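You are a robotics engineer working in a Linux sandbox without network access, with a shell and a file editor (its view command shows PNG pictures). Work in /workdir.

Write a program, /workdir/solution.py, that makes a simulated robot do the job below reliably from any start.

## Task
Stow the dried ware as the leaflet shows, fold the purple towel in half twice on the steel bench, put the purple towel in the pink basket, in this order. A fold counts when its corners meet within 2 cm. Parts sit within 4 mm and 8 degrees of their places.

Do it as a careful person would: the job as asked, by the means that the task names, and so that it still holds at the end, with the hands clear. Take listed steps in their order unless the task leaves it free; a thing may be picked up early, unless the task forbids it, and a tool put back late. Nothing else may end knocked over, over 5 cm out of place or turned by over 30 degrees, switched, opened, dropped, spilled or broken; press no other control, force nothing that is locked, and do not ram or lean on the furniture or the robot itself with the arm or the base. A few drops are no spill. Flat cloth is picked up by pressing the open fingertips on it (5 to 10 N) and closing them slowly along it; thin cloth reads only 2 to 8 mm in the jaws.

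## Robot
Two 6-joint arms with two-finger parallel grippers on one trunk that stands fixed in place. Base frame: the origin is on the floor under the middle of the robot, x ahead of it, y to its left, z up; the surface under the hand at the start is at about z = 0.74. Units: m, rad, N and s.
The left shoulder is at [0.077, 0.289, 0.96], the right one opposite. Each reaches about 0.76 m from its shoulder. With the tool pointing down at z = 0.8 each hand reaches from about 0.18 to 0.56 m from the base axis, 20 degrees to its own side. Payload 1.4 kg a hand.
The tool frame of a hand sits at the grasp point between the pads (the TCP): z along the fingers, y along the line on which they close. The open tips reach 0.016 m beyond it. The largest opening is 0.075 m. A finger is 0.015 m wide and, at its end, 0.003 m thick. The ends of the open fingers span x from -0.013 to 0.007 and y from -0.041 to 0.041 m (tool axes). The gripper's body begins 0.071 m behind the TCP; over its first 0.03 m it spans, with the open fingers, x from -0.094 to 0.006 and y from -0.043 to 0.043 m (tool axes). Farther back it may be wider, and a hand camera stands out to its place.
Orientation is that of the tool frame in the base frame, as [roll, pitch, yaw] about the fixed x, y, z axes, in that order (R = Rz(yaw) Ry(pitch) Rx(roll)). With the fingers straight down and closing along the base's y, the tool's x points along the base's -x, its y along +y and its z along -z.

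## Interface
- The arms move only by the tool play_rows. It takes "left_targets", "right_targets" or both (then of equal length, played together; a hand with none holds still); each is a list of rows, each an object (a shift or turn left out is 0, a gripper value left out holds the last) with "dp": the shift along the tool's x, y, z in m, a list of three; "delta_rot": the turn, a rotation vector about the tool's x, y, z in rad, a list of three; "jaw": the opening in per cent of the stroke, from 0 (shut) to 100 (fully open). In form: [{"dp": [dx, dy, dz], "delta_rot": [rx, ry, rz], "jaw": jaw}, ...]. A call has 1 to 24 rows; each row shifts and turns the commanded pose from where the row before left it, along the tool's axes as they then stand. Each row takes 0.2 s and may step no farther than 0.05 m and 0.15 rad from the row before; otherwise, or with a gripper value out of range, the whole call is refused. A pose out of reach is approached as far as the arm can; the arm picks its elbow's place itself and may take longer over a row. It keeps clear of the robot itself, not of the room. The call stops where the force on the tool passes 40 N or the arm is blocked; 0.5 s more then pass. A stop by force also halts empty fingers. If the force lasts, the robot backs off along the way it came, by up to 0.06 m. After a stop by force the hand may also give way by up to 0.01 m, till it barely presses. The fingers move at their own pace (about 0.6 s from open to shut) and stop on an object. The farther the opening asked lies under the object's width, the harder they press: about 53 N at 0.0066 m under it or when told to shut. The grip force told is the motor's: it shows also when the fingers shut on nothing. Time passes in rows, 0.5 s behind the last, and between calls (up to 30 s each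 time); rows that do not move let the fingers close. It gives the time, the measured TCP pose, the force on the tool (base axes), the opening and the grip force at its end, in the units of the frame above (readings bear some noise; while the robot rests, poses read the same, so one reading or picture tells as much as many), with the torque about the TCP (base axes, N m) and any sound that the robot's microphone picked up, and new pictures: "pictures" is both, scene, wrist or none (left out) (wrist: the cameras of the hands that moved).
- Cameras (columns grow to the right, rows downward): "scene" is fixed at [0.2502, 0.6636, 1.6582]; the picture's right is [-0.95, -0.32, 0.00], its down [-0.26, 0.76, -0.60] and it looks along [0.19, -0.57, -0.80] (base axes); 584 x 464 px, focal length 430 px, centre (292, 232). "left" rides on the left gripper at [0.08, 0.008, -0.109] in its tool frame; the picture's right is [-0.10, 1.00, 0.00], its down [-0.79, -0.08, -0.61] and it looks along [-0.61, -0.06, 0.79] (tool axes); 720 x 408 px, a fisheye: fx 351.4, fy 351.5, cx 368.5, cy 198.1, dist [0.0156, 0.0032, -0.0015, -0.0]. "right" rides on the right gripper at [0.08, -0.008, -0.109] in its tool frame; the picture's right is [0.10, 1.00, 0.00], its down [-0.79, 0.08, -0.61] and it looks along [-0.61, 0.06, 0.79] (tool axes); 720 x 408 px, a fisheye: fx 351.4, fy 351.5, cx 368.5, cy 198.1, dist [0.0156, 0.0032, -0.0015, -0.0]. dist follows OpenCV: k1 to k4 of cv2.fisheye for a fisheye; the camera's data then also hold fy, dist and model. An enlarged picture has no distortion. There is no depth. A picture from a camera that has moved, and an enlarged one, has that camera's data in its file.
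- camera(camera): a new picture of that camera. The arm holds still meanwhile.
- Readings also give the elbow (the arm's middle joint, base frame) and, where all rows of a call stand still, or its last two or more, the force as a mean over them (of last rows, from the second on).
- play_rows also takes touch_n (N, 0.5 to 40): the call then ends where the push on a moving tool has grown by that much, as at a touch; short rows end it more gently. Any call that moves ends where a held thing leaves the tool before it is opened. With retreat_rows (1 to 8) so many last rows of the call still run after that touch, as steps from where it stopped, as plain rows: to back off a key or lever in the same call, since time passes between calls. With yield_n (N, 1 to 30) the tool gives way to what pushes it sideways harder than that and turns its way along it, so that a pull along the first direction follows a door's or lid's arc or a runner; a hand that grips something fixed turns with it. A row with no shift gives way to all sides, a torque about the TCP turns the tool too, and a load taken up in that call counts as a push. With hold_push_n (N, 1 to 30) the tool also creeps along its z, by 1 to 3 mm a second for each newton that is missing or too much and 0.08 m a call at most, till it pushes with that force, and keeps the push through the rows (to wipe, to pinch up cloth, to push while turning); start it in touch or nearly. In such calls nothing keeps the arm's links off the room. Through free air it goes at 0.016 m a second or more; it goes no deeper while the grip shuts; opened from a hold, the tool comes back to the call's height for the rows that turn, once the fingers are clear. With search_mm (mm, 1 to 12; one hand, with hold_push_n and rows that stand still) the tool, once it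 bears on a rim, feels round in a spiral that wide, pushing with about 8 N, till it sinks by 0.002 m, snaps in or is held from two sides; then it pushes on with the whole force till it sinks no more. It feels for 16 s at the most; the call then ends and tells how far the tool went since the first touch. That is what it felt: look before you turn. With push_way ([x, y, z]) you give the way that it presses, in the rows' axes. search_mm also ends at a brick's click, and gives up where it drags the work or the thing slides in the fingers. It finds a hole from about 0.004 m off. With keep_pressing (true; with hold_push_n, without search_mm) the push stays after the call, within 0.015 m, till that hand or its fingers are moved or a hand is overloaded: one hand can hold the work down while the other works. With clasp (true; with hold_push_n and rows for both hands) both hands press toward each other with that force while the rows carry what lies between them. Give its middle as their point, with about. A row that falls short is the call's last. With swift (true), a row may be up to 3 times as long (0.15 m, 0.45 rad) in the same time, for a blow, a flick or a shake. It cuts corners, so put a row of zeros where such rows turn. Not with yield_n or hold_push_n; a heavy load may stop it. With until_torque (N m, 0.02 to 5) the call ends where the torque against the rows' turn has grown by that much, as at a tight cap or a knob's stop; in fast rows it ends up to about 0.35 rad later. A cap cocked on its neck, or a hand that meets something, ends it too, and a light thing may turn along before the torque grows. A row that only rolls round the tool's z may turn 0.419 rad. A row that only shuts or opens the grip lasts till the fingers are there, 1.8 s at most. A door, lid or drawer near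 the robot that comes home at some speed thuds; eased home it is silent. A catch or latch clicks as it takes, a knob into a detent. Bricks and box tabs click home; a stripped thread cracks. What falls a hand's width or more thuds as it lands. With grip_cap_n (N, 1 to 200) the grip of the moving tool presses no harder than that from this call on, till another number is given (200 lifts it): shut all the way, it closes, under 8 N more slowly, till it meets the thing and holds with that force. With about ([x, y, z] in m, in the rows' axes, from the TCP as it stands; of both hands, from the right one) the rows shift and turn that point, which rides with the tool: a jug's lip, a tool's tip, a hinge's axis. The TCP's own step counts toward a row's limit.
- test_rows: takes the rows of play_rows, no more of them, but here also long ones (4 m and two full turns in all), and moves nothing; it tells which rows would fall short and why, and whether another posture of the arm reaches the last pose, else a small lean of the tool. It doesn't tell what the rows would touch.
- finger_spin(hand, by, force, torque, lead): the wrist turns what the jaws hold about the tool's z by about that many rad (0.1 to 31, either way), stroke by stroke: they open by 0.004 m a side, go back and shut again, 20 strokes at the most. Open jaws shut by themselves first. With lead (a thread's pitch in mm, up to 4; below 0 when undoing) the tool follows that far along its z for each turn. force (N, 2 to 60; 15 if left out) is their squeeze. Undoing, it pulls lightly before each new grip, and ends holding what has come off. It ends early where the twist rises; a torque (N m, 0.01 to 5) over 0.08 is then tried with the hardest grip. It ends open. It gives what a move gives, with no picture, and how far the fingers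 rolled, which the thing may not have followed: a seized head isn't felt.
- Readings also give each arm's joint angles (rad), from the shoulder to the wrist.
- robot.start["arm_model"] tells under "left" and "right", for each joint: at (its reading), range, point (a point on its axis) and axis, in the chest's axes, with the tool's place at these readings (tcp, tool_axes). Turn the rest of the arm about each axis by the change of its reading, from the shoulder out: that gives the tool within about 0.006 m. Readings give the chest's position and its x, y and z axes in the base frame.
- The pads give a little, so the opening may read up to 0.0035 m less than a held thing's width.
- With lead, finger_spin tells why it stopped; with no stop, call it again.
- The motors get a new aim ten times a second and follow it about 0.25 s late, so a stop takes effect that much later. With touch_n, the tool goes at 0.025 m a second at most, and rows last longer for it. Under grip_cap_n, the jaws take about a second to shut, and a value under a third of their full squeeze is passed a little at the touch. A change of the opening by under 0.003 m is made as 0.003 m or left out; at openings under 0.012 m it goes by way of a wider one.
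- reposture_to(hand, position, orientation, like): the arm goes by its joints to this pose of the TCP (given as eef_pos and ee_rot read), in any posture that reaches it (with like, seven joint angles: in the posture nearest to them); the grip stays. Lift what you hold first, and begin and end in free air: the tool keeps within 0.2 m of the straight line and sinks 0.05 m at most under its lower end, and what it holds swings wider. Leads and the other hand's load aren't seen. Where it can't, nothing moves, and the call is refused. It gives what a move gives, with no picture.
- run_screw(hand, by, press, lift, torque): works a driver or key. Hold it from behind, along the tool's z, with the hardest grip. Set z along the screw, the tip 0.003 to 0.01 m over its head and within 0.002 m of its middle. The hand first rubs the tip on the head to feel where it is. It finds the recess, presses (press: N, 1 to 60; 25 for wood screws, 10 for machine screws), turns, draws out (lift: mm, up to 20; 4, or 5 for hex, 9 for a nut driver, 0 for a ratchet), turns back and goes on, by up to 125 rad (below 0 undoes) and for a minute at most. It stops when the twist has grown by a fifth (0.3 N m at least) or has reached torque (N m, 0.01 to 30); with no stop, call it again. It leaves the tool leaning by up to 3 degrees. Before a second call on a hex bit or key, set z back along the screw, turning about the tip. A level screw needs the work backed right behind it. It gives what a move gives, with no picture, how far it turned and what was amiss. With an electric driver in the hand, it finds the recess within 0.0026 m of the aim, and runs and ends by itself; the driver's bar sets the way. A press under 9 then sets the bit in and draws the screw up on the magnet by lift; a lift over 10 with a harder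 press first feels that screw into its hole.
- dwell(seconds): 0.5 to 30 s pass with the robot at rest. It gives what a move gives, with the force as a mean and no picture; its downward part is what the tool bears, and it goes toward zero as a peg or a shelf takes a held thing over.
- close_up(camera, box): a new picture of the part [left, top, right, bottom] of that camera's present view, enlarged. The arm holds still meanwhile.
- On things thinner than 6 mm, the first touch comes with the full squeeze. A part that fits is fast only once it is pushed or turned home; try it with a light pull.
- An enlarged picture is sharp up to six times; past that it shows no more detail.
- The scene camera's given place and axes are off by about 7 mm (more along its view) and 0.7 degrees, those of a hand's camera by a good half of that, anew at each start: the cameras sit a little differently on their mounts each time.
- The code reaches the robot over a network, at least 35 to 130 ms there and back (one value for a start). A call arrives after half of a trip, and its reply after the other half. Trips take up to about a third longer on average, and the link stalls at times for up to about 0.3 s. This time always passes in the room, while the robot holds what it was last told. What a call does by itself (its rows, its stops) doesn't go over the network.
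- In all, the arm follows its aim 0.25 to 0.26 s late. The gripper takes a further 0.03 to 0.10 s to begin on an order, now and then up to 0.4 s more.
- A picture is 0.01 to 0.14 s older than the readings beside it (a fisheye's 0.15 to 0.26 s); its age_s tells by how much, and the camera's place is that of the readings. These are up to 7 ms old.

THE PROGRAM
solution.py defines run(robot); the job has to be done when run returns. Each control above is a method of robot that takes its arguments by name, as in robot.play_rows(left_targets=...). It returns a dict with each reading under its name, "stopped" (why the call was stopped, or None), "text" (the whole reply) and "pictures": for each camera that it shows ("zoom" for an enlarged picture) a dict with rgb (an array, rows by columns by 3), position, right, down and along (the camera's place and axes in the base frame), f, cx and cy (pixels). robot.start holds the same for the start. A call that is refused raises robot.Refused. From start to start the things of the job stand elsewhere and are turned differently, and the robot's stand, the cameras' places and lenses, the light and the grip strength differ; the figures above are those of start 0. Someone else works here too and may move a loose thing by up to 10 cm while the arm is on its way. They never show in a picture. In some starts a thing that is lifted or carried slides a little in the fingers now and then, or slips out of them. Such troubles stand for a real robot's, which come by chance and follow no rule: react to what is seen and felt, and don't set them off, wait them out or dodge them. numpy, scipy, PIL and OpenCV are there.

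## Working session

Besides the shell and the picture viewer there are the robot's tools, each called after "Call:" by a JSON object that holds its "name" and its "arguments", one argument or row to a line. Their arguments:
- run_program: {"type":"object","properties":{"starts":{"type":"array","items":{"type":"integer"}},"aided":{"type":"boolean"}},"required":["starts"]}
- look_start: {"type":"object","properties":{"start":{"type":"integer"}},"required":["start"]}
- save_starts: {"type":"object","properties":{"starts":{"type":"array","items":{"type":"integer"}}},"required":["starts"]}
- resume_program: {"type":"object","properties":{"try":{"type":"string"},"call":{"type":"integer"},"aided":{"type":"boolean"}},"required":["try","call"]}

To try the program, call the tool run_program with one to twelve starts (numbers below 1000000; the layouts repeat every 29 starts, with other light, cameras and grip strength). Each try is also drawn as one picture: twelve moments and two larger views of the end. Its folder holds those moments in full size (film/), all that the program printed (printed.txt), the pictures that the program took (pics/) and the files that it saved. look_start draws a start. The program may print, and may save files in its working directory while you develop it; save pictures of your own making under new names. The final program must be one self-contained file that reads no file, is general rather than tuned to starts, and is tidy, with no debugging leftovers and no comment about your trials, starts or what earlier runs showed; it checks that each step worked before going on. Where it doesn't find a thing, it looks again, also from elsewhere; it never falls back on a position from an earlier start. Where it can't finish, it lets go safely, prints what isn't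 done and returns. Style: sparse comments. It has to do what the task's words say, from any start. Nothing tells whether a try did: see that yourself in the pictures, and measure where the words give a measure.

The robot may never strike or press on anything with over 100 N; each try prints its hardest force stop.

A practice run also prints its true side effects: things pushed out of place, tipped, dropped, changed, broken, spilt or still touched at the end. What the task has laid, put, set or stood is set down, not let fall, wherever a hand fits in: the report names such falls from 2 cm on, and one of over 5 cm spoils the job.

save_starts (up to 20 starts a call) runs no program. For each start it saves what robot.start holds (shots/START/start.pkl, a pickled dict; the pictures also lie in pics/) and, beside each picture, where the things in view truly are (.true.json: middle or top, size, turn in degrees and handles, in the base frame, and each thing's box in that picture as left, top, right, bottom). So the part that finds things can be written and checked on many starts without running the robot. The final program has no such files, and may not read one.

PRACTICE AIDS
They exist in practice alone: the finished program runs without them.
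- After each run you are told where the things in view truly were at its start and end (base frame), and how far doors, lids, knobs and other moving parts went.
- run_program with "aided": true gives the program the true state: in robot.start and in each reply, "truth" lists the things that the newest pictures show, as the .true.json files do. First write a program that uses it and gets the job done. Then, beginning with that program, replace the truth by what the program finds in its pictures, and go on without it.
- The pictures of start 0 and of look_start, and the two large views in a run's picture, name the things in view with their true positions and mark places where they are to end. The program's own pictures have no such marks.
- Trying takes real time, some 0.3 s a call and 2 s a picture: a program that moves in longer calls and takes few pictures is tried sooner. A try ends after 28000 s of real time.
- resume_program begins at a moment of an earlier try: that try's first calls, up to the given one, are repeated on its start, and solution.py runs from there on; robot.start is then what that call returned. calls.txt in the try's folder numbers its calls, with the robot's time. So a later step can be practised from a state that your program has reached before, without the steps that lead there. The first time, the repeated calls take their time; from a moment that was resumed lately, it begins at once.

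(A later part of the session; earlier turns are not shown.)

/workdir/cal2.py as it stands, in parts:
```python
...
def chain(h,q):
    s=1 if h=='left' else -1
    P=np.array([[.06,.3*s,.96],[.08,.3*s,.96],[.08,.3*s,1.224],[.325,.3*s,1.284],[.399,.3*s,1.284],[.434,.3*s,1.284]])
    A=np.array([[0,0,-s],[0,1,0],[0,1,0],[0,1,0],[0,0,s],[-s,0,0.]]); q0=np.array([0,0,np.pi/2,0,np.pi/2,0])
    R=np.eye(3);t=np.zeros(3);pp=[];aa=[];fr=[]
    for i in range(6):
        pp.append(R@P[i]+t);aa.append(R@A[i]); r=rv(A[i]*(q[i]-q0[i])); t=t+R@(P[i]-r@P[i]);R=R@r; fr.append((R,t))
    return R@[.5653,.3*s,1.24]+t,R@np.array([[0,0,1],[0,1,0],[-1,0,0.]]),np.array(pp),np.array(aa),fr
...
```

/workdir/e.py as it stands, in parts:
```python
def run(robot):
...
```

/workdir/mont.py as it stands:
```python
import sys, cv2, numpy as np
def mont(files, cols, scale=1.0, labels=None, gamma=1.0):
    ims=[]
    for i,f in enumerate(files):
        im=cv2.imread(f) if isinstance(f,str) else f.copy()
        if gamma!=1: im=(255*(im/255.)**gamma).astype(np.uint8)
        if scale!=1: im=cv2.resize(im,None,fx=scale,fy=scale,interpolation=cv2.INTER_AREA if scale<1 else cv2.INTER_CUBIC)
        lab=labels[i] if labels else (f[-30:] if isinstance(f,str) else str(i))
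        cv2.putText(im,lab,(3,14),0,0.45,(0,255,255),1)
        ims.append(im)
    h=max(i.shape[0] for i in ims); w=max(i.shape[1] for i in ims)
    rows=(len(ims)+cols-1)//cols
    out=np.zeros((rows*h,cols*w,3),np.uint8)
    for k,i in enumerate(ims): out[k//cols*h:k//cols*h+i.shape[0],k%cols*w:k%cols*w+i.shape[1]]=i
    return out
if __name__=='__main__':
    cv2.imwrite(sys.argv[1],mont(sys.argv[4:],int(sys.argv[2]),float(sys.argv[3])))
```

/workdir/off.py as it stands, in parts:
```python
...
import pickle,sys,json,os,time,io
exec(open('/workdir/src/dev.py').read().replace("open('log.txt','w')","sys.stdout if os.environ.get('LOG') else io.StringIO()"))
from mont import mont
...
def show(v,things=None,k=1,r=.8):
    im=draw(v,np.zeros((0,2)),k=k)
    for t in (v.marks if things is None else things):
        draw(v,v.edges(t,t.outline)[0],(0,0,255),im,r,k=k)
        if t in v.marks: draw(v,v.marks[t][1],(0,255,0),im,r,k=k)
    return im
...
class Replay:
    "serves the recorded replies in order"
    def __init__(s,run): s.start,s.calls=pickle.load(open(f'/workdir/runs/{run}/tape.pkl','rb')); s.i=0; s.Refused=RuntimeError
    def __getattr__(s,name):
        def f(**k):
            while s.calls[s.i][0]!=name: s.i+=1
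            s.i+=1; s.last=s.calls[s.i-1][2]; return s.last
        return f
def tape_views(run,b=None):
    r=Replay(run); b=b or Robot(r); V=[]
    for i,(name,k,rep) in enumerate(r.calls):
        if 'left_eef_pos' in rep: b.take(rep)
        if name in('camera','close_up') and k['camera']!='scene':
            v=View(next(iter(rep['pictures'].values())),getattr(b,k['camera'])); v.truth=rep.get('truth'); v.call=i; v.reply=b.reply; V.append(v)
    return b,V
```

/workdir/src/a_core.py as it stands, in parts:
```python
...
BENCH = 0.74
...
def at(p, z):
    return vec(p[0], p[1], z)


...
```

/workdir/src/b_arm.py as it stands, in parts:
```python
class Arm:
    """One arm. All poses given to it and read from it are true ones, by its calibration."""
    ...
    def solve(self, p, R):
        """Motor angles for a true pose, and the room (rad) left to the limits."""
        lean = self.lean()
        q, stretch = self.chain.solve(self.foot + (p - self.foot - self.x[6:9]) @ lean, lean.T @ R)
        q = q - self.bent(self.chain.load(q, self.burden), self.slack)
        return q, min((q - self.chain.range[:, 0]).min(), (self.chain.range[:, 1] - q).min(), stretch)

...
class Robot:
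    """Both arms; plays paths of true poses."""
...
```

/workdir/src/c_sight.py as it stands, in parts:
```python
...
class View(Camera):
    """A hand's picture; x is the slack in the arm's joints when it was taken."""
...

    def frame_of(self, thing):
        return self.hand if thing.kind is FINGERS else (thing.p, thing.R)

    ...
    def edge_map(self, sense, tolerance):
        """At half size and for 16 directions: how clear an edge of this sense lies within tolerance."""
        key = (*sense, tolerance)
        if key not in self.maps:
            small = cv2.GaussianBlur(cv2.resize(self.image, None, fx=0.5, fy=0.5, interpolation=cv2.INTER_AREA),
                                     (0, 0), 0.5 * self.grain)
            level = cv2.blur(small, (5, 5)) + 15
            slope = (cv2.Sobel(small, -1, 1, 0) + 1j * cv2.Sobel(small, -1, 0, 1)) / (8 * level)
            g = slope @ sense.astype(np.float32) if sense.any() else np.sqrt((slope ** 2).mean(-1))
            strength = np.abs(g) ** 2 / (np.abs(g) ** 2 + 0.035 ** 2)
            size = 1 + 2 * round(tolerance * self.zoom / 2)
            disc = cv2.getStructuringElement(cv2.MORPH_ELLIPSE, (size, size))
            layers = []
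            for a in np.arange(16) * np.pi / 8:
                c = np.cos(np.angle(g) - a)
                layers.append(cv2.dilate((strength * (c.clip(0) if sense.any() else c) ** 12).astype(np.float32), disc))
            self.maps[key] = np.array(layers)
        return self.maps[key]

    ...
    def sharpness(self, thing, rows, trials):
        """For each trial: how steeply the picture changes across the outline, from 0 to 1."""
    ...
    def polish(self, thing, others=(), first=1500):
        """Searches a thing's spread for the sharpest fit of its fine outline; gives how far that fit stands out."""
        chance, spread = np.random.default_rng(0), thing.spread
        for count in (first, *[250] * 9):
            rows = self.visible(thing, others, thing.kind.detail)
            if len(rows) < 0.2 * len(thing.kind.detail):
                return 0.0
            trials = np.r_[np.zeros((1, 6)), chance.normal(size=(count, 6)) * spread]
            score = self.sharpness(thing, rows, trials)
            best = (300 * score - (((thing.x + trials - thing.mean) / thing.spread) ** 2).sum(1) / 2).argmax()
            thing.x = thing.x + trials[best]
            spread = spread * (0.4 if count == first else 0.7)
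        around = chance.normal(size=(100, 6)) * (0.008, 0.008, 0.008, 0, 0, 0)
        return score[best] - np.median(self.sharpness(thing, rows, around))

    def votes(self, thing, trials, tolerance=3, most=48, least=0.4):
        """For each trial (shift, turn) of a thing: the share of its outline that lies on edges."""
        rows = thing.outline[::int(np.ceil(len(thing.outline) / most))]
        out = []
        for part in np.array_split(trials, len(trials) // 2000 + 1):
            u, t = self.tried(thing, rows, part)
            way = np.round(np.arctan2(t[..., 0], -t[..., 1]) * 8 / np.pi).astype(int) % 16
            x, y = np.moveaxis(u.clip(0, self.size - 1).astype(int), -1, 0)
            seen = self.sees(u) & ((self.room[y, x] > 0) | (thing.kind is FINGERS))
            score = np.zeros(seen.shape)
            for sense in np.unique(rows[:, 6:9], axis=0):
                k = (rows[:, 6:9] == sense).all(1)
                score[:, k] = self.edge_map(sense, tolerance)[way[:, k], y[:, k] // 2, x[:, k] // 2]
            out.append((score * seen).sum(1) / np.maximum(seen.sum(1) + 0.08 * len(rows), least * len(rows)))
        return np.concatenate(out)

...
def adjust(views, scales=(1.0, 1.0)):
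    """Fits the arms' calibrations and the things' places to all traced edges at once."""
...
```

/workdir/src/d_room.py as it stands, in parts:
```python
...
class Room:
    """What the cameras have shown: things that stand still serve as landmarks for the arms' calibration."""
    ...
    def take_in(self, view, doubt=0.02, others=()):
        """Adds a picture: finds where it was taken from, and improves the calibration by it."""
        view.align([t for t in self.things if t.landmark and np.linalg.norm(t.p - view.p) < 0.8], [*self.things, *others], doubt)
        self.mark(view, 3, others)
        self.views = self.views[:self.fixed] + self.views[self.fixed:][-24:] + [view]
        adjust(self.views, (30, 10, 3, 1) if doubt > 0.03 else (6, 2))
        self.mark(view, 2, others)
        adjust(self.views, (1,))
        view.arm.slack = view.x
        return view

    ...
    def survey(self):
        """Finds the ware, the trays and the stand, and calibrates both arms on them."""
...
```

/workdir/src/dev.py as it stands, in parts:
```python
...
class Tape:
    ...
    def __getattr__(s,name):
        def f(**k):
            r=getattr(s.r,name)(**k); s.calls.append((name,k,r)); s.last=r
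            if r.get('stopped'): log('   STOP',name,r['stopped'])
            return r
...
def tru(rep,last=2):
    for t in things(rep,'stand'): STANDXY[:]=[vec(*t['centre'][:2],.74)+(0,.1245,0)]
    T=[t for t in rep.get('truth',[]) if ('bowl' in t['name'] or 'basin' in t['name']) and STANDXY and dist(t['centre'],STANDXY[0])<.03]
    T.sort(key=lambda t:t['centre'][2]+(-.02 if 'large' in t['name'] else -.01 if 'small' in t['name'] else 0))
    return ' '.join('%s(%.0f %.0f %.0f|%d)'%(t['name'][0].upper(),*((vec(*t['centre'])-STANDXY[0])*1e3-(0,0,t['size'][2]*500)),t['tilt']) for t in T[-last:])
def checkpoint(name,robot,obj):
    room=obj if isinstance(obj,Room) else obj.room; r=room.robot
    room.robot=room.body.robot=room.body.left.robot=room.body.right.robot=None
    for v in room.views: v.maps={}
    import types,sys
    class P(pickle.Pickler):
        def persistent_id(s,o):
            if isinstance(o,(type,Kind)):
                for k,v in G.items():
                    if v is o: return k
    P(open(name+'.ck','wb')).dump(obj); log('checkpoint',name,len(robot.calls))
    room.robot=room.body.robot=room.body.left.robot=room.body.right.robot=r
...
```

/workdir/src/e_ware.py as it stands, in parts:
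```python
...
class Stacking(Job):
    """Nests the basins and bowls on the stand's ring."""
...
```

```bash
cd /workdir && for s in 6 7 9; do echo == $s; ls -la --time-style=full-iso runs/014_start$s | cut -c24-; ls runs/014_start$s/pics | wc -l; tail -3 runs/014_start$s/log.txt | cut -c1-160; cat runs/014_start$s/printed.txt | tail -5; done; ls -la --time-style=full-iso runs/014_start0 runs/014_start1 | cut -c24-; free -m; dmesg 2>/dev/null | tail -5
```

```text
== 6

nt  4096 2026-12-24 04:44:48.935852998 +0000 .
nt  4096 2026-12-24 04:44:49.599852969 +0000 ..
nt  4096 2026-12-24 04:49:13.615841112 +0000 .link
nt  2749 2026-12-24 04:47:51.011844822 +0000 log.txt
nt  4096 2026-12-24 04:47:50.608743553 +0000 pics
nt     0 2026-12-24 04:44:48.563499584 +0000 printed.txt
nt 70244 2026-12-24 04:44:48.246028627 +0000 solution.py
68
   drag [4.2908 1.245  2.5247] [ 0.6 -1.3  9.5]
   measure 0.69 [-0.4 -5.3 14.9] tilt 1.7 L(-1 -1 8|0) S(0 -1 12|0) B(1 -7 17|0)
   drag [4.2003 2.546  3.4801] [ 2.  -3.2  9.3]
== 7

nt  4096 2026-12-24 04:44:48.935852998 +0000 .
nt  4096 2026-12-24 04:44:49.599852969 +0000 ..
nt  4096 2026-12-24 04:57:56.760692292 +0000 .link
nt  2484 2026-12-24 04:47:50.063844864 +0000 log.txt
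nt  4096 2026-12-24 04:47:49.756756762 +0000 pics
nt     0 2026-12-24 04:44:48.285445920 +0000 printed.txt
nt 70244 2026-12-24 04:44:47.940657152 +0000 solution.py
66
   open  [-0.8  0.5 18.8] [ 3.3  2.2 -0.9] S(-2 1 12|0) B(1 -4 17|0)
   back  away [ 1. -0.] [ 1.4  0.9 -0.4] S(-2 1 12|0) B(1 -4 17|0)
   measure 0.64 [-0.7 -3.2 16.6] tilt 0.7 L(0 -1 8|0) S(-2 1 12|0) B(1 -4 17|0)
== 9

nt  4096 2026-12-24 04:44:50.279852938 +0000 .
nt  4096 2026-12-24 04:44:49.599852969 +0000 ..
nt  4096 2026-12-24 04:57:56.755817618 +0000 .link
nt  2236 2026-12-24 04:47:47.847844964 +0000 log.txt
nt  4096 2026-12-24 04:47:47.333092417 +0000 pics
nt     0 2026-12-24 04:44:49.924505502 +0000 printed.txt
nt 70244 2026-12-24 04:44:49.605861627 +0000 solution.py
60
   AGAIN the top of the stack is not seen
   measure 0.13 [3.9 1.6 9.8] tilt 1.4 L(1 -0 8|0)
   AGAIN the top of the stack is not seen


nt      4096 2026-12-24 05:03:00.327803985 +0000 .
nt      4096 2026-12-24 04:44:49.599852969 +0000 ..
nt      5138 1970-01-01 00:00:00.000000000 +0000 calls.txt
nt      4096 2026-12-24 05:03:00.303803986 +0000 film
nt   1412104 1970-01-01 00:00:00.000000000 +0000 film.png
nt      6470 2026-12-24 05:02:43.751804730 +0000 log.txt
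nt      4096 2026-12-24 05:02:43.207804754 +0000 pics
nt         0 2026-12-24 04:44:49.303445831 +0000 printed.txt
nt     70244 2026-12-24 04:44:48.981067549 +0000 solution.py
nt 237118449 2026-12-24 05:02:43.747804730 +0000 stacked.ck
nt  63596812 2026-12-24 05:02:43.795804728 +0000 tape.pkl



nt      4096 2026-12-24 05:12:36.711778101 +0000 .
nt      4096 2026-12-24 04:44:49.599852969 +0000 ..
nt      9858 1970-01-01 00:00:00.000000000 +0000 calls.txt
nt      4096 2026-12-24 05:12:36.671778102 +0000 film
nt   1304558 1970-01-01 00:00:00.000000000 +0000 film.png
nt     15606 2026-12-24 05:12:06.791779444 +0000 log.txt
nt     12288 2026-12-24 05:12:06.119779474 +0000 pics
nt         0 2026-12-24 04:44:48.211378836 +0000 printed.txt
nt     70244 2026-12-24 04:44:47.869561128 +0000 solution.py
nt 237140304 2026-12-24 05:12:06.791779444 +0000 stacked.ck
nt 132393215 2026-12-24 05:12:06.887779440 +0000 tape.pkl
               total        used        free      shared  buff/cache   available
Mem:            3984         337        3159          13         712        3647
Swap:              0           0           0
```

```bash
cd /workdir && grep -v "in hand\|miss\|moved" runs/014_start1/log.txt | cut -c1-130 | sed -n '10,75p'
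```

```text
   back  away [1.   0.06] [4.4 3.7 0.1] L(-2 1 8|0)
   measure 0.26 [-1.8  1.2  9.7] tilt 0.2 L(-2 1 8|0)
plan small basin right (70, 1, 0) 60.8
   near  [ 0.8 -0.1 19.3] [-4.8 -5.1  0.1] L(-2 1 8|0) S(3 -2 20|0)
   open  [ 3.3 -0.1 21.4] [-3.4 -2.6  0.4] L(-2 -1 8|0) S(6 -2 16|1)
   back  away [0.98 0.18] [ 3.4  2.5 -0.6] L(-2 -1 8|0) S(3 -4 13|1)
   measure 0.27 [ 4.1 -3.  12.4] tilt 1.1 L(-2 -1 8|0) S(3 -4 13|1)
   measure 0.27 [ 0.2 -2.5 11.4] tilt 0.9 L(-1 1 8|0) S(3 -3 13|1)
   drag [-0.2275  0.8325  0.9318] [-2.4  2.   7.1]
   measure 0.29 [ 1.3 -2.4 12.4] tilt 0.6 L(-1 1 8|0) S(3 -3 13|1)
   drag [0.9386 2.2139 1.5744] [ 1.2 -1.1  7.1]
   measure 0.28 [-1.2 -2.3 12.4] tilt 0.5 L(-1 1 8|0) S(4 -3 13|1)
   drag [-0.1624  2.0069  1.4876] [ 2.9 -1.5  7.2]
   measure 0.27 [ 0.3 -1.7 12.1] tilt 0.5 L(-1 1 8|0) S(4 -3 13|1)
   drag [0.0939 3.0603 1.4057] [ 1.4 -1.   6.8]
   measure 0.25 [ 3.1 -2.  12.3] tilt 0.7 L(-1 1 8|0) S(4 -3 13|1)
   drag [0.1229 2.7911 1.673 ] [-3.3  0.1  6.6]
   measure 0.24 [ 3.4 -2.7 14.2] tilt 1.4 L(0 1 8|0) S(4 -2 13|1)
   measure 0.26 [ 1.4 -4.9 12.3] tilt 1.0 L(0 1 8|0) S(5 -2 13|1)
   drag [ 0.6778 -2.5813  0.0318] [-5.3  3.   6.3]
   measure 0.29 [ 0.1 -2.3 12.5] tilt 0.8 L(0 1 8|0) S(5 -2 13|1)
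   drag [ 0.485   0.1638 -0.1592] [ 1.9 -2.1  6.7]
   measure 0.28 [ 4.4 -1.4 12.3] tilt 1.0 L(0 1 8|0) S(5 -2 13|1)
   drag [ 0.6533  0.7977 -0.0469] [ 2.8 -1.9  6.5]
   measure 0.28 [-0.4 -1.3 11.9] tilt 0.9 L(0 1 8|0) S(5 -2 13|1)
   drag [0.2853 1.3925 0.4008] [ 3.6 -1.7  4. ]
   measure 0.27 [-0.1 -2.7 11.6] tilt 1.0 L(0 1 8|0) S(5 -2 13|1)
   drag [0.4003 0.9828 0.0597] [ 3.1 -2.5  4.8]
   measure 0.23 [ 4.1 -1.8 13. ] tilt 1.3 L(0 1 8|0) S(4 -1 13|1)
   measure 0.24 [ 3.9 -2.8 10.9] tilt 0.5 L(0 1 8|0) S(5 -1 13|1)
   drag [ 0.2051 -2.66   -0.2576] [ 1.  -0.1  8.9]
   measure 0.25 [ 3.3 -2.3 11.3] tilt 0.6 L(0 1 8|0) S(5 -1 13|1)
   drag [-0.0906 -0.8772  0.6864] [-6.4  2.8  6.3]
   measure 0.23 [ 2.7 -0.6 12.2] tilt 0.4 L(0 1 8|0) S(5 -1 13|1)
   drag [-0.4193 -1.5305  1.0173] [ 3.5 -1.6  6.6]
   measure 0.26 [ 4.3 -0.7 11.9] tilt 1.9 L(0 1 8|0) S(5 -1 13|1)
   drag [-0.4926  0.2623  1.1955] [ 4.4 -2.3  6.6]
   measure 0.22 [ 7.4 -2.8 11.3] tilt 1.0 L(0 1 8|0) S(4 -1 13|1)
   drag [-1.9657  0.0725  0.9008] [ 3.8 -1.5  4. ]
   measure 0.24 [-0.4  0.2 12.9] tilt 0.5 L(0 1 8|0) S(0 2 12|0)
plan bowl right (0, 1, -36) 182.6
   near  [ 1.  -1.  20.1] [ 1.   0.4 -0.6] S(0 2 12|0) B(-1 -4 22|0)
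   open  [ 0.6  0.1 19.3] [ 2.8  2.1 -1.8] S(-2 1 12|0) B(-5 -4 17|0)
   back  away [ 0.99 -0.11] [-0.9  0.8 -0.4] S(-2 1 12|0) B(-5 -5 17|0)
   measure 0.63 [-5.1 -2.6 14.7] tilt 0.7 L(0 1 8|0) S(-2 1 12|0) B(-5 -5 17|0)
   measure 0.69 [ 3.3 -8.6 12.4] tilt 1.3 L(0 1 8|0) S(1 -1 12|0) B(3 -6 17|1)
   drag [ 2.7486 -3.4806  0.1593] [-3.   2.5 16.9]
   measure 0.68 [ 4.8 -7.6 13.9] tilt 0.9 L(0 1 8|0) S(2 -1 12|0) B(5 -6 17|1)
   drag [ 2.9697 -2.2196  1.4739] [-1.2 -0.3 15.6]
   measure 0.68 [ 6.4 -5.2 13. ] tilt 0.8 L(1 1 8|0) S(2 -1 12|0) B(5 -6 17|1)
   drag [2.9409 1.6062 0.5605] [-3.2 -0.5 10.8]
   measure 0.67 [11.  -7.3 15.1] tilt 0.6 L(0 1 8|0) S(2 -1 12|0) B(5 -5 17|1)
   drag [2.2272 1.9053 2.7245] [ 2.1 -3.   7.7]
   measure 0.68 [ 8.7 -2.6 15.2] tilt 0.5 L(0 1 8|0) S(1 2 12|0) B(-1 4 17|0)
   drag [-5.2153 10.3411  3.1254] [ 4.2 -2.2  6. ]
   measure 0.63 [-5.2  5.4 15.2] tilt 0.8 L(0 1 8|0) S(-2 2 12|0) B(-7 7 17|0)
   measure 0.69 [ 6.1 -0.4 13.8] tilt 0.6 L(0 1 8|0) S(3 -1 12|1) B(7 1 17|1)
   drag [-1.0934  3.1877  1.0387] [-1.5  1.3 15.7]
   measure 0.70 [ 7.5 -1.8 14.7] tilt 0.4 L(0 1 8|0) S(3 -1 12|1) B(8 1 17|1)
   drag [-0.8142  2.2581  1.7567] [ 0.5 -0.3 12.8]
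   measure 0.69 [ 8.4 -2.3 14.8] tilt 0.4 L(0 1 8|0) S(3 -1 12|0) B(8 1 17|1)
   drag [-1.2168  2.5477  1.9951] [ 3.3 -0.4 10.1]
   measure 0.70 [ 6.9 -4.1 15.9] tilt 0.7 L(0 1 8|0) S(0 1 12|0) B(5 1 16|0)
   drag [-5.3022  1.9883  3.2956] [ 5.  -1.2  7. ]
   measure 0.70 [-1.   0.6 15.3] tilt 0.8 L(0 1 8|0) S(0 1 12|0) B(-2 4 16|0)
   drag [-12.7443   6.0755   2.6103] [ 5.  -1.   6.7]
```

```bash
cd /workdir && ls -l --time-style=+%H:%M:%S runs/014_start1/pics/*.png | awk '{print $6,$7}' | sed 's/runs.*pics.//' | awk 'NR%9==1' | tr '\n' ' '; echo; cat runs/014_start9/log.txt | cut -c1-170 | tail -22; cat > t17.py <<'E'
from off import *
import resource
r=Replay('014_start1')
b=Robot(r); room=Room(b); room.survey()
print('mem',resource.getrusage(0).ru_maxrss/1e3)
st=Stacking(room); old=st.measure; ims=[]
def m(arm,kind,around,view=None):
    t=old(arm,kind,around,view); v=room.views[-1]
    if t and r.i<260:
        print(len(ims),r.i,kind.name,((t.p-at(room.stand.p,BENCH))*1e3).round(1),tru(r.last,1),[(k.kind.name,len(m[0])) for k,m in v.marks.items()],np.degrees(v.x).round(2))
        t.outline=t.kind.detail; im=show(v,list(v.marks)+[t]); t.outline=t.kind.outline; cv2.imwrite('v/d%02d.png'%len(ims),im); ims.append(1)
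    if len(ims)>32: print('mem',resource.getrusage(0).ru_maxrss/1e3); sys.exit()
    return t
st.measure=m
for c in r.calls[:30]: tru(c[2])
st.run()
E
python3 t17.py | cut -c1-190
```

```text
00:00:00 000_left.png 00:00:00 013_left.png 00:00:00 043_right.png 00:00:00 089_left.png 00:00:00 115_left.png 00:00:00 147_right.png 00:00:00 187_left.png 00:00:00 217_left.png 00:00:00 242_left.png 00:00:00 272_left.png 00:00:00 301_left.png 00:00:00 327_left.png 00:00:00 356_left.png 00:00:00 391_left.png 00:00:00 429_left.png 00:00:00 471_left.png 00:00:00 510_left.png 
   measure 0.27 [8.7 1.5 7.8] tilt 1.3 L(1 2 8|0)
   drag [ 1.677  -2.5219 -0.459 ] [-1.3 -0.8  5.1]
   measure 0.21 [ 8.2 10.   8.1] tilt 0.4 L(1 2 8|0)
   drag [0.2848 0.6122 1.1057] [5.4 1.8 3.1]
   measure 0.17 [ 5.5 20.9  9.3] tilt 1.0 L(0 1 8|0)
   AGAIN the top of the stack is not seen
   measure 0.25 [ 9.9 -1.5  7.2] tilt 0.7 L(-1 -0 8|0)
   drag [ 2.3506 -1.5655 -0.3053] [-0.1 -0.2  4.3]
   measure 0.13 [ 8.9 -1.4 11.7] tilt 2.7 L(-1 -0 8|0)
   AGAIN the top of the stack is not seen
   measure 0.15 [12.6  4.7 10.2] tilt 1.3 L(0 1 8|0)
   AGAIN the top of the stack is not seen
   measure 0.13 [ 5.2 -1.1  9.2] tilt 1.0 L(0 -0 8|0)
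   AGAIN the top of the stack is not seen
   measure 0.15 [6.9 0.2 8.6] tilt 0.9 L(1 1 8|0)
   AGAIN the top of the stack is not seen
   measure 0.14 [6.  6.7 8.9] tilt 1.5 L(1 1 8|0)
   AGAIN the top of the stack is not seen
   measure 0.13 [ 9.8 -1.  10.1] tilt 1.4 L(0 -0 8|0)
   AGAIN the top of the stack is not seen
   measure 0.13 [3.9 1.6 9.8] tilt 1.4 L(1 -0 8|0)
   AGAIN the top of the stack is not seen
mem 495.56
0 41 large basin [-1.8  1.2  9.7] L(-2 1 8|0) [('tray', 16), ('stand', 22)] [-0.09  0.06  0.06  0.05  0.09 -0.09]
1 65 small basin [ 4.1 -3.  12.4] S(3 -4 13|1) [('bowl', 8), ('tray', 16), ('stand', 12)] [-0.08  0.01 -0.01 -0.05  0.07 -0.01]
2 70 small basin [ 0.2 -2.5 11.4] S(3 -3 13|1) [('tray', 17), ('stand', 63)] [-0.04 -0.03  0.01  0.12 -0.05  0.07]
3 72 small basin [ 1.3 -2.4 12.4] S(3 -3 13|1) [('tray', 18), ('stand', 54)] [ 0.02 -0.    0.02  0.09 -0.06 -0.14]
4 74 small basin [-1.2 -2.3 12.4] S(4 -3 13|1) [('tray', 18), ('stand', 67)] [ 0.05 -0.02  0.01  0.09 -0.02 -0.02]
5 76 small basin [ 0.3 -1.7 12.1] S(4 -3 13|1) [('tray', 18), ('stand', 64)] [ 0.03 -0.04  0.    0.08 -0.07  0.01]
6 78 small basin [ 3.1 -2.  12.3] S(4 -3 13|1) [('tray', 18), ('stand', 67)] [ 0.05 -0.06 -0.02  0.05 -0.04  0.03]
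7 83 small basin [ 3.4 -2.7 14.2] S(4 -2 13|1) [('tray', 24), ('stand', 38)] [-0.08  0.03  0.   -0.02  0.07 -0.05]
8 87 small basin [ 1.4 -4.9 12.3] S(5 -2 13|1) [('tray', 18), ('stand', 60)] [-0.   -0.01  0.    0.04  0.01  0.1 ]
9 89 small basin [ 0.1 -2.3 12.5] S(5 -2 13|1) [('tray', 18), ('stand', 66)] [ 0.04 -0.02  0.    0.06  0.   -0.04]
10 91 small basin [ 4.4 -1.4 12.3] S(5 -2 13|1) [('tray', 18), ('stand', 68)] [ 0.06  0.01  0.02  0.05 -0.02  0.03]
11 93 small basin [-0.4 -1.3 11.9] S(5 -2 13|1) [('tray', 18), ('stand', 68)] [ 0.05 -0.01 -0.02 -0.05 -0.01  0.  ]
12 95 small basin [-0.1 -2.7 11.6] S(5 -2 13|1) [('tray', 18), ('stand', 67)] [ 0.05  0.03 -0.01 -0.06  0.01  0.03]
13 100 small basin [ 4.1 -1.8 13. ] S(4 -1 13|1) [('tray', 24), ('stand', 38)] [-0.15  0.01 -0.02 -0.09  0.13 -0.02]
14 104 small basin [ 3.9 -2.8 10.9] S(5 -1 13|1) [('tray', 18), ('stand', 62)] [-0.04  0.01 -0.03 -0.13  0.05  0.12]
15 106 small basin [ 3.3 -2.3 11.3] S(5 -1 13|1) [('tray', 18), ('stand', 67)] [-0.1   0.02  0.   -0.03  0.06  0.07]
16 108 small basin [ 2.7 -0.6 12.2] S(5 -1 13|1) [('tray', 18), ('stand', 62)] [-0.03  0.08  0.01 -0.13  0.07  0.1 ]
17 110 small basin [ 4.3 -0.7 11.9] S(5 -1 13|1) [('tray', 18), ('stand', 66)] [-0.06  0.04  0.01 -0.05  0.06 -0.02]
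18 112 small basin [ 7.4 -2.8 11.3] S(4 -1 13|1) [('tray', 18), ('stand', 67)] [-0.14  0.05 -0.03 -0.14  0.13 -0.03]
19 117 small basin [-0.4  0.2 12.9] S(0 2 12|0) [('tray', 26), ('stand', 36)] [-0.11  0.03 -0.   -0.08  0.15 -0.  ]
20 144 bowl [-5.1 -2.6 14.7] B(-5 -5 17|0) [('bowl', 27), ('bowl', 40), ('bowl', 48), ('bowl', 48), ('bowl', 16), ('tray', 21)] [ 0.03  0.07  0.04 -0.02  0.01 -0.01]
21 149 bowl [ 3.3 -8.6 12.4] B(3 -6 17|1) [('tray', 18), ('stand', 57)] [-0.   -0.04  0.01  0.12 -0.08  0.  ]
22 151 bowl [ 4.8 -7.6 13.9] B(5 -6 17|1) [('tray', 18), ('stand', 61)] [ 0.07 -0.1  -0.04  0.07 -0.11 -0.01]
23 153 bowl [ 6.4 -5.2 13. ] B(5 -6 17|1) [('tray', 18)] [-0.03 -0.02 -0.03 -0.05  0.01  0.04]
24 155 bowl [11.  -7.3 15.1] B(5 -5 17|1) [('tray', 19), ('stand', 60)] [ 0.06 -0.08 -0.05 -0.03 -0.09 -0.02]
25 157 bowl [ 8.7 -2.6 15.2] B(-1 4 17|0) [('tray', 19), ('stand', 65)] [ 0.04 -0.07 -0.08 -0.11 -0.05 -0.04]
26 162 bowl [-5.2  5.4 15.2] B(-7 7 17|0) [('tray', 28), ('stand', 64)] [-0.08  0.04  0.02 -0.    0.07  0.01]
27 166 bowl [ 6.1 -0.4 13.8] B(7 1 17|1) [('tray', 18), ('stand', 62)] [-0.06 -0.09 -0.04  0.05 -0.05  0.06]
28 168 bowl [ 7.5 -1.8 14.7] B(8 1 17|1) [('tray', 18), ('stand', 64)] [-0.09 -0.01 -0.04 -0.11  0.03  0.11]
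29 170 bowl [ 8.4 -2.3 14.8] B(8 1 17|1) [('tray', 18), ('stand', 64)] [-0.13 -0.02 -0.08 -0.18  0.08 -0.01]
30 172 bowl [ 6.9 -4.1 15.9] B(5 1 16|0) [('tray', 18)] [-0.07 -0.05 -0.07 -0.12  0.02  0.09]
31 174 bowl [-1.   0.6 15.3] B(-2 4 16|0) [('tray', 19)] [-0.12 -0.05 -0.08 -0.15  0.07  0.09]
32 178 bowl [-9.3  7.  17.4] B(-8 7 17|0) [('tray', 27), ('stand', 55)] [ 0.01  0.07  0.07  0.08  0.07 -0.12]
mem 1312.508
```

```bash
cd /workdir && python3 mont.py v/m.png 2 1 v/d01.png v/d04.png v/d19.png v/d25.png; head -12 runs/014_start9/log.txt | cut -c1-260
```

```text
left off [-0.15 -0.   -0.4   1.99 -0.66  3.81] foot [-0.9  2.5 -0.2] [ 0.04 -0.82] mount [ 0.7 -0.6 -7.1] [-0.38 -0.49  0.44] sag [0.07 0.13 0.42]
right off [-0.17 -0.5   0.15  1.53 -0.61  2.54] foot [ 1.5 -3.5  0.2] [-0.18 -0.79] mount [-3.1  0.8  0.5] [ 0.06 -0.24 -0.07] sag [0.06 0.14 0.38]
l:fbbbbbts r:fbblsts l:fbbbts r:fblsts l:fbbbbbts r:fblt l:fbbbbts r:fblsts l:fbblsbtts r:fbbbltts
[('bowl', 502, 159), ('bowl', 391, 260), ('bowl', 284, -618), ('bowl', 280, 158), ('bowl', 280, 360), ('large basin', 466, -582), ('small basin', 308, -446), ('bowl', 501, 361), ('tray', 391, 259), ('tray', 394, -521), ('stand', 636, -6)]
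8.422442457999999 23.4 2388
plan large basin right (80, 1, 0) 28.9
   moved 0.2 tilt 0.6
   moved 0.8 tilt 0.6
   miss [ 0.  -0.4  0.6]
   in hand [0.29] [-0.5  0.3 -0.5] [ 0.8 -0.7 -0.9] tilt 1.5 0.0064
   in hand [0.24] [0.8 0.2 1.3] [-0.1  5.2 -1.5] tilt 5.0 0.0068
   in hand [0.23] [0.1 0.2 0.2] [0.1 0.  0.1] tilt 0.2 0.0068
```

View /workdir/v/m.png

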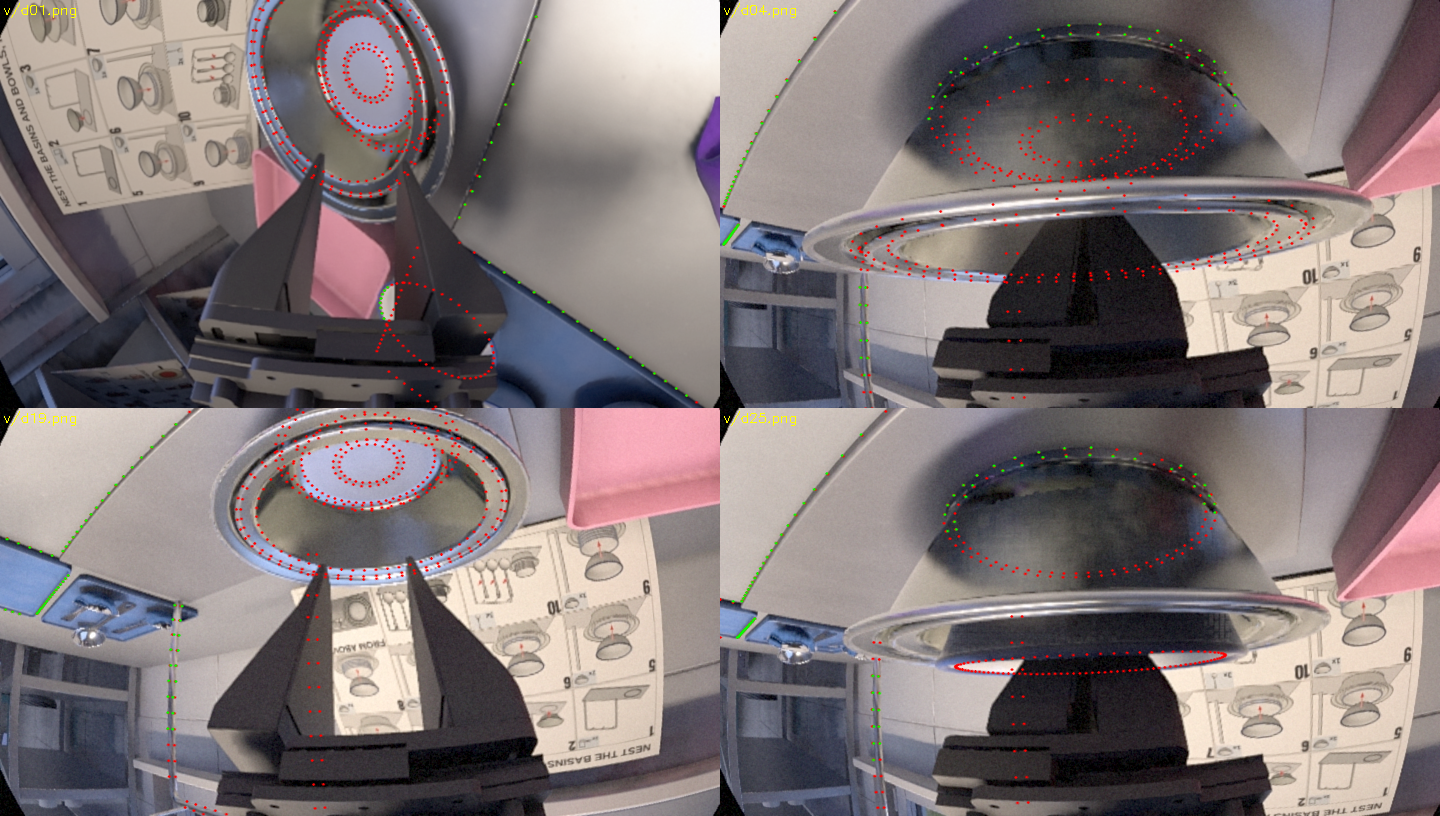

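```bash
cd /workdir && sed -n '13,18p' runs/014_start9/log.txt | cut -c1-150; grep "near\|open\|back\|measure\|plan" runs/014_start6/log.txt | cut -c1-130 | head -24;  grep "near\|open\|back\|measure\|plan" runs/014_start7/log.txt | cut -c1-130 | head -30; head -20 runs/014_start0/calls.txt; ls runs/014_start0/pics | head -12
```

```text
   near  [ 0.4  1.6 10.6] [-3.6 -3.3  0.8] L(1 2 8|0)
   open  [-0.6 -0.2  9.6] [2.5 1.5 0.6] L(0 2 8|0)
   back  away [ 1.   -0.04] [ 4.1  5.4 -1.8] L(0 2 8|0)
   measure 0.24 [1.  3.2 9.6] tilt 0.8 L(0 2 8|0)
   measure 0.27 [8.7 1.5 7.8] tilt 1.3 L(1 2 8|0)
   drag [ 1.677  -2.5219 -0.459 ] [-1.3 -0.8  5.1]
plan large basin right (90, 1, 0) 28.9
   near  [ 0.4 -1.6  7.9] [ 2.9  2.9 -2.1] L(-1 -2 8|0)
   open  [-0.2  1.   8.4] [ 0.  -0.7 -2. ] L(-1 -2 8|0)
   back  away [0.95 0.31] [ 3.4  2.4 -0.6] L(-1 -2 8|0)
   measure 0.29 [-1.2  0.7  7.4] tilt 0.5 L(-1 -2 8|0)
plan small basin right (80, 1, 0) 60.8
   near  [ 1.4  0.7 16.8] [ 0.1 -0.2 -0.8] L(-1 -2 8|0) S(0 1 20|1)
   open  [ 3.4  1.6 19. ] [1.2 0.9 0.1] L(-1 -2 8|0) S(1 1 16|2)
   back  away [0.91 0.41] [ 4.1  3.8 -0.7] L(-2 -1 8|0) S(1 -1 12|0)
   measure 0.28 [ 0.8  2.  10. ] tilt 0.2 L(-2 -1 8|0) S(1 -1 12|0)
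plan bowl right (0, 1, -45) 95.5
   near  [-1.1 -1.1 15.1] [-4.7 -3.  -0.8] S(0 -1 12|0) B(-2 -6 18|0)
   open  [ 1.1  1.6 19.5] [ 1.4  1.3 -0.2] S(-2 1 12|0) B(-4 -6 17|0)
   back  away [ 1.   -0.02] [ 4.   2.8 -0.9] S(-2 -1 12|0) B(-4 -6 17|0)
   measure 0.67 [-3.9 -2.1 14.1] tilt 0.6 L(-2 -1 8|0) S(-2 -1 12|0) B(-4 -6 17|0)
   measure 0.71 [-0.9 -6.7 13.3] tilt 1.9 L(-1 -1 8|0) S(0 -1 12|0) B(0 -7 17|0)
   measure 0.71 [ 0.  -6.2 13.9] tilt 1.6 L(-1 1 8|0) S(0 1 12|0) B(0 -6 17|0)
   measure 0.69 [-0.4 -5.3 14.9] tilt 1.7 L(-1 -1 8|0) S(0 -1 12|0) B(1 -7 17|0)
plan large basin right (70, 1, 0) 28.7
   near  [-0.9 -0.5  9.6] [ 1.2  0.1 -1.7] L(0 -2 9|1)
   open  [-0.9  0.8  9.9] [ 2.8  2.9 -1.5] L(0 -2 8|0)
   back  away [ 0.94 -0.35] [ 3.4  3.8 -1.2] L(0 -2 8|0)
   measure 0.24 [ 0.5 -1.4  8.1] tilt 0.7 L(0 -2 8|0)
plan small basin right (50, 1, 0) 63.4
   near  [ 1.  -1.8 18.4] [-3.1 -4.2 -0.4] L(0 -2 8|0) S(1 -4 20|1)
   open  [ 2.8 -2.6 21. ] [1.9 1.8 0.8] L(0 -2 8|0) S(4 -5 16|1)
   back  away [ 0.93 -0.37] [ 3.7  4.1 -1.6] L(0 -1 8|0) S(-2 1 12|0)
   measure 0.23 [-1.   1.5 11.4] tilt 0.5 L(0 -1 8|0) S(-2 1 12|0)
plan bowl right (30, 1, 0) 101.3
plan bowl right (40, 1, 0) 109.0
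plan bowl right (50, 1, 0) 111.9
   near  [-1.3  0.1 18.8] [ 2.7  1.6 -1.6] S(-2 1 12|0) B(1 -4 20|0)
   open  [-0.8  0.5 18.8] [ 3.3  2.2 -0.9] S(-2 1 12|0) B(1 -4 17|0)
   back  away [ 1. -0.] [ 1.4  0.9 -0.4] S(-2 1 12|0) B(1 -4 17|0)
   measure 0.64 [-0.7 -3.2 16.6] tilt 0.7 L(0 -1 8|0) S(-2 1 12|0) B(1 -4 17|0)
1 2.2 s play_rows
2 2.3 s camera
3 2.7 s camera
4 6.8 s play_rows
5 7.0 s camera
6 7.4 s camera
7 14.2 s play_rows
8 14.2 s camera
9 14.5 s camera
10 18.6 s play_rows
11 18.7 s camera
12 19.0 s camera
13 23.5 s play_rows
14 23.6 s camera
15 24.0 s camera
16 28.8 s play_rows
17 32.7 s play_rows
18 32.8 s camera
19 35.0 s play_rows
20 35.1 s camera
000_left.json
000_left.png
000_right.json
000_right.png
000_scene.json
000_scene.png
002_left.json
002_left.png
003_right.json
003_right.png
006_left.json
006_left.png
```

```bash
cd /workdir && python3 - <<'E'
s=open('src/c_sight.py').read()
s=s.replace('''                layers.append(cv2.dilate((strength * (c.clip(0) if sense.any() else c) ** 12).astype(np.float32), disc))''','''                layers.append(cv2.dilate((255 * strength * (c.clip(0) if sense.any() else c) ** 12).astype(np.uint8), disc))''')
s=s.replace("y[:, k] // 2, x[:, k] // 2]\n","y[:, k] // 2, x[:, k] // 2] / 255\n")
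s=s.replace('''            score = self.sharpness(thing, rows, trials)
''','''            score = np.concatenate([self.sharpness(thing, rows, part) for part in np.array_split(trials, count // 800 + 1)])
''')
s=s.replace('''    def frame_of(self, thing):''','''    def shed(self):
        """Frees the picture; the traced edges stay."""
        self.data = self.rgb = self.image = self.room = self.maps = None

    def frame_of(self, thing):''')
open('src/c_sight.py','w').write(s)
s=open('src/d_room.py').read()
s=s.replace('''        self.views = self.views[:self.fixed] + self.views[self.fixed:][-24:] + [view]
''','''        for old in self.views[:-3] if self.fixed else ():
            old.shed()
        self.views = self.views[:self.fixed] + self.views[self.fixed:][-30:] + [view]
''')
open('src/d_room.py','w').write(s)
s=open('src/dev.py').read()
s=s.replace("s.calls.append((name,k,r)); s.last=r","s.calls.append((name,k,dict(r,pictures={c:dict(p,rgb=None) for c,p in r.get('pictures',{}).items()}))); s.last=r")
s=s.replace("    for v in room.views: v.maps={}\n","    for v in room.views: v.shed()\n")
open('src/dev.py','w').write(s)
s=open('off.py').read()
s=s.replace("s.i=0; s.Refused=RuntimeError","""s.i=0; s.Refused=RuntimeError; s.run=run
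    def full(s,i):
        r=s.calls[i][2]; P={}
        for c,p in r.get('pictures',{}).items():
            f=sorted(glob.glob(f'/workdir/runs/{s.run}/pics/*_{c}.png'))
            if p['rgb'] is None:
                n=sum(c in x[2].get('pictures',{}) for x in s.calls[i:]); p=dict(p,rgb=cv2.imread(f[-n])[...,::-1].copy())
            P[c]=p
        return dict(r,pictures=P)""")
s=s.replace("s.last=s.calls[s.i-1][2]","s.last=s.full(s.i-1)")
s=s.replace("        if name in('camera','close_up') and k['camera']!='scene':\n","        if name in('camera','close_up') and k['camera']!='scene' and (not only or only(i)):\n            rep=r.full(i)\n").replace("def tape_views(run,b=None):","def tape_views(run,b=None,only=None):")
open('off.py','w').write(s)
E
cat > t18.py <<'E'
# slack vs direction of last motion
from off import *
import resource
hist={}
oldrow=Arm.row_to
def row_to(s,aim,jaw=None):
    q=s.chain.solve(*aim)[0]; h=hist.setdefault(s.side,[q,np.zeros(6)])
    h[1]=np.clip(h[1]+(q-h[0])/np.radians(0.6),-1,1); h[0]=q
    return oldrow(s,aim,jaw)
Arm.row_to=row_to
oi=View.__init__
def init(s,d,a): oi(s,d,a); s.dirn=hist[a.side][1].copy()
View.__init__=init
out=[]
for run in sys.argv[1:]:
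    hist.clear()
    r=Replay(run); b=Robot(r); room=Room(b); room.survey()
    allv=list(room.views); oldl=room.look
    def look(arm,others=()):
        v=oldl(arm,others); allv.append(v); return v
    room.look=look
    try: Stacking(room).run()
    except Exception as e: print('end',repr(e),r.i)
    for v in allv: v.shed()
    pickle.dump((allv,),open(f'v/{run}.views','wb')) if 0 else None
    for v in allv: v.spread=View.SLACK*1.7
    adjust(allv,(2,1,1))
    for a in b.arms:
        V=[v for v in allv if v.arm is a and sum(len(m[0]) for m in v.marks.values())>50]
        X=np.degrees([v.x for v in V]); D=np.array([v.dirn for v in V])
        print(run,a.side,len(V),'slope',np.array([np.polyfit(D[:,j],X[:,j],1)[0] for j in range(6)]).round(3),'corr',np.array([np.corrcoef(D[:,j],X[:,j])[0,1] for j in range(6)]).round(2),'sd',X.std(0).round(2))
print('mem',resource.getrusage(0).ru_maxrss/1e3)
E
time python3 t18.py 014_start0 014_start1
```

```text
end KeyError('right') 162
014_start0 left 8 slope [-0.057 -0.004 -0.029  0.042 -0.087  0.002] corr [-0.42 -0.07 -0.57  0.36 -0.55  0.04] sd [0.13 0.06 0.04 0.11 0.11 0.07]
014_start0 right 7 slope [ 0.028 -0.051  0.021  0.062 -0.173 -0.025] corr [ 0.56 -0.74  0.42  0.51 -0.63 -0.57] sd [0.04 0.06 0.05 0.11 0.12 0.03]
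end KeyError('right') 212
014_start1 left 35 slope [-0.047 -0.006  0.002  0.03   0.027  0.014] corr [-0.42 -0.07  0.04  0.17  0.2   0.16] sd [0.08 0.07 0.04 0.16 0.09 0.06]
014_start1 right 8 slope [-0.036 -0.081  0.037  0.076 -0.052 -0.026] corr [-0.52 -0.91  0.6   0.43 -0.35 -0.33] sd [0.06 0.09 0.06 0.16 0.07 0.06]
mem 444.46
real	0m54.495s
user	0m54.366s
sys	0m0.344s
```

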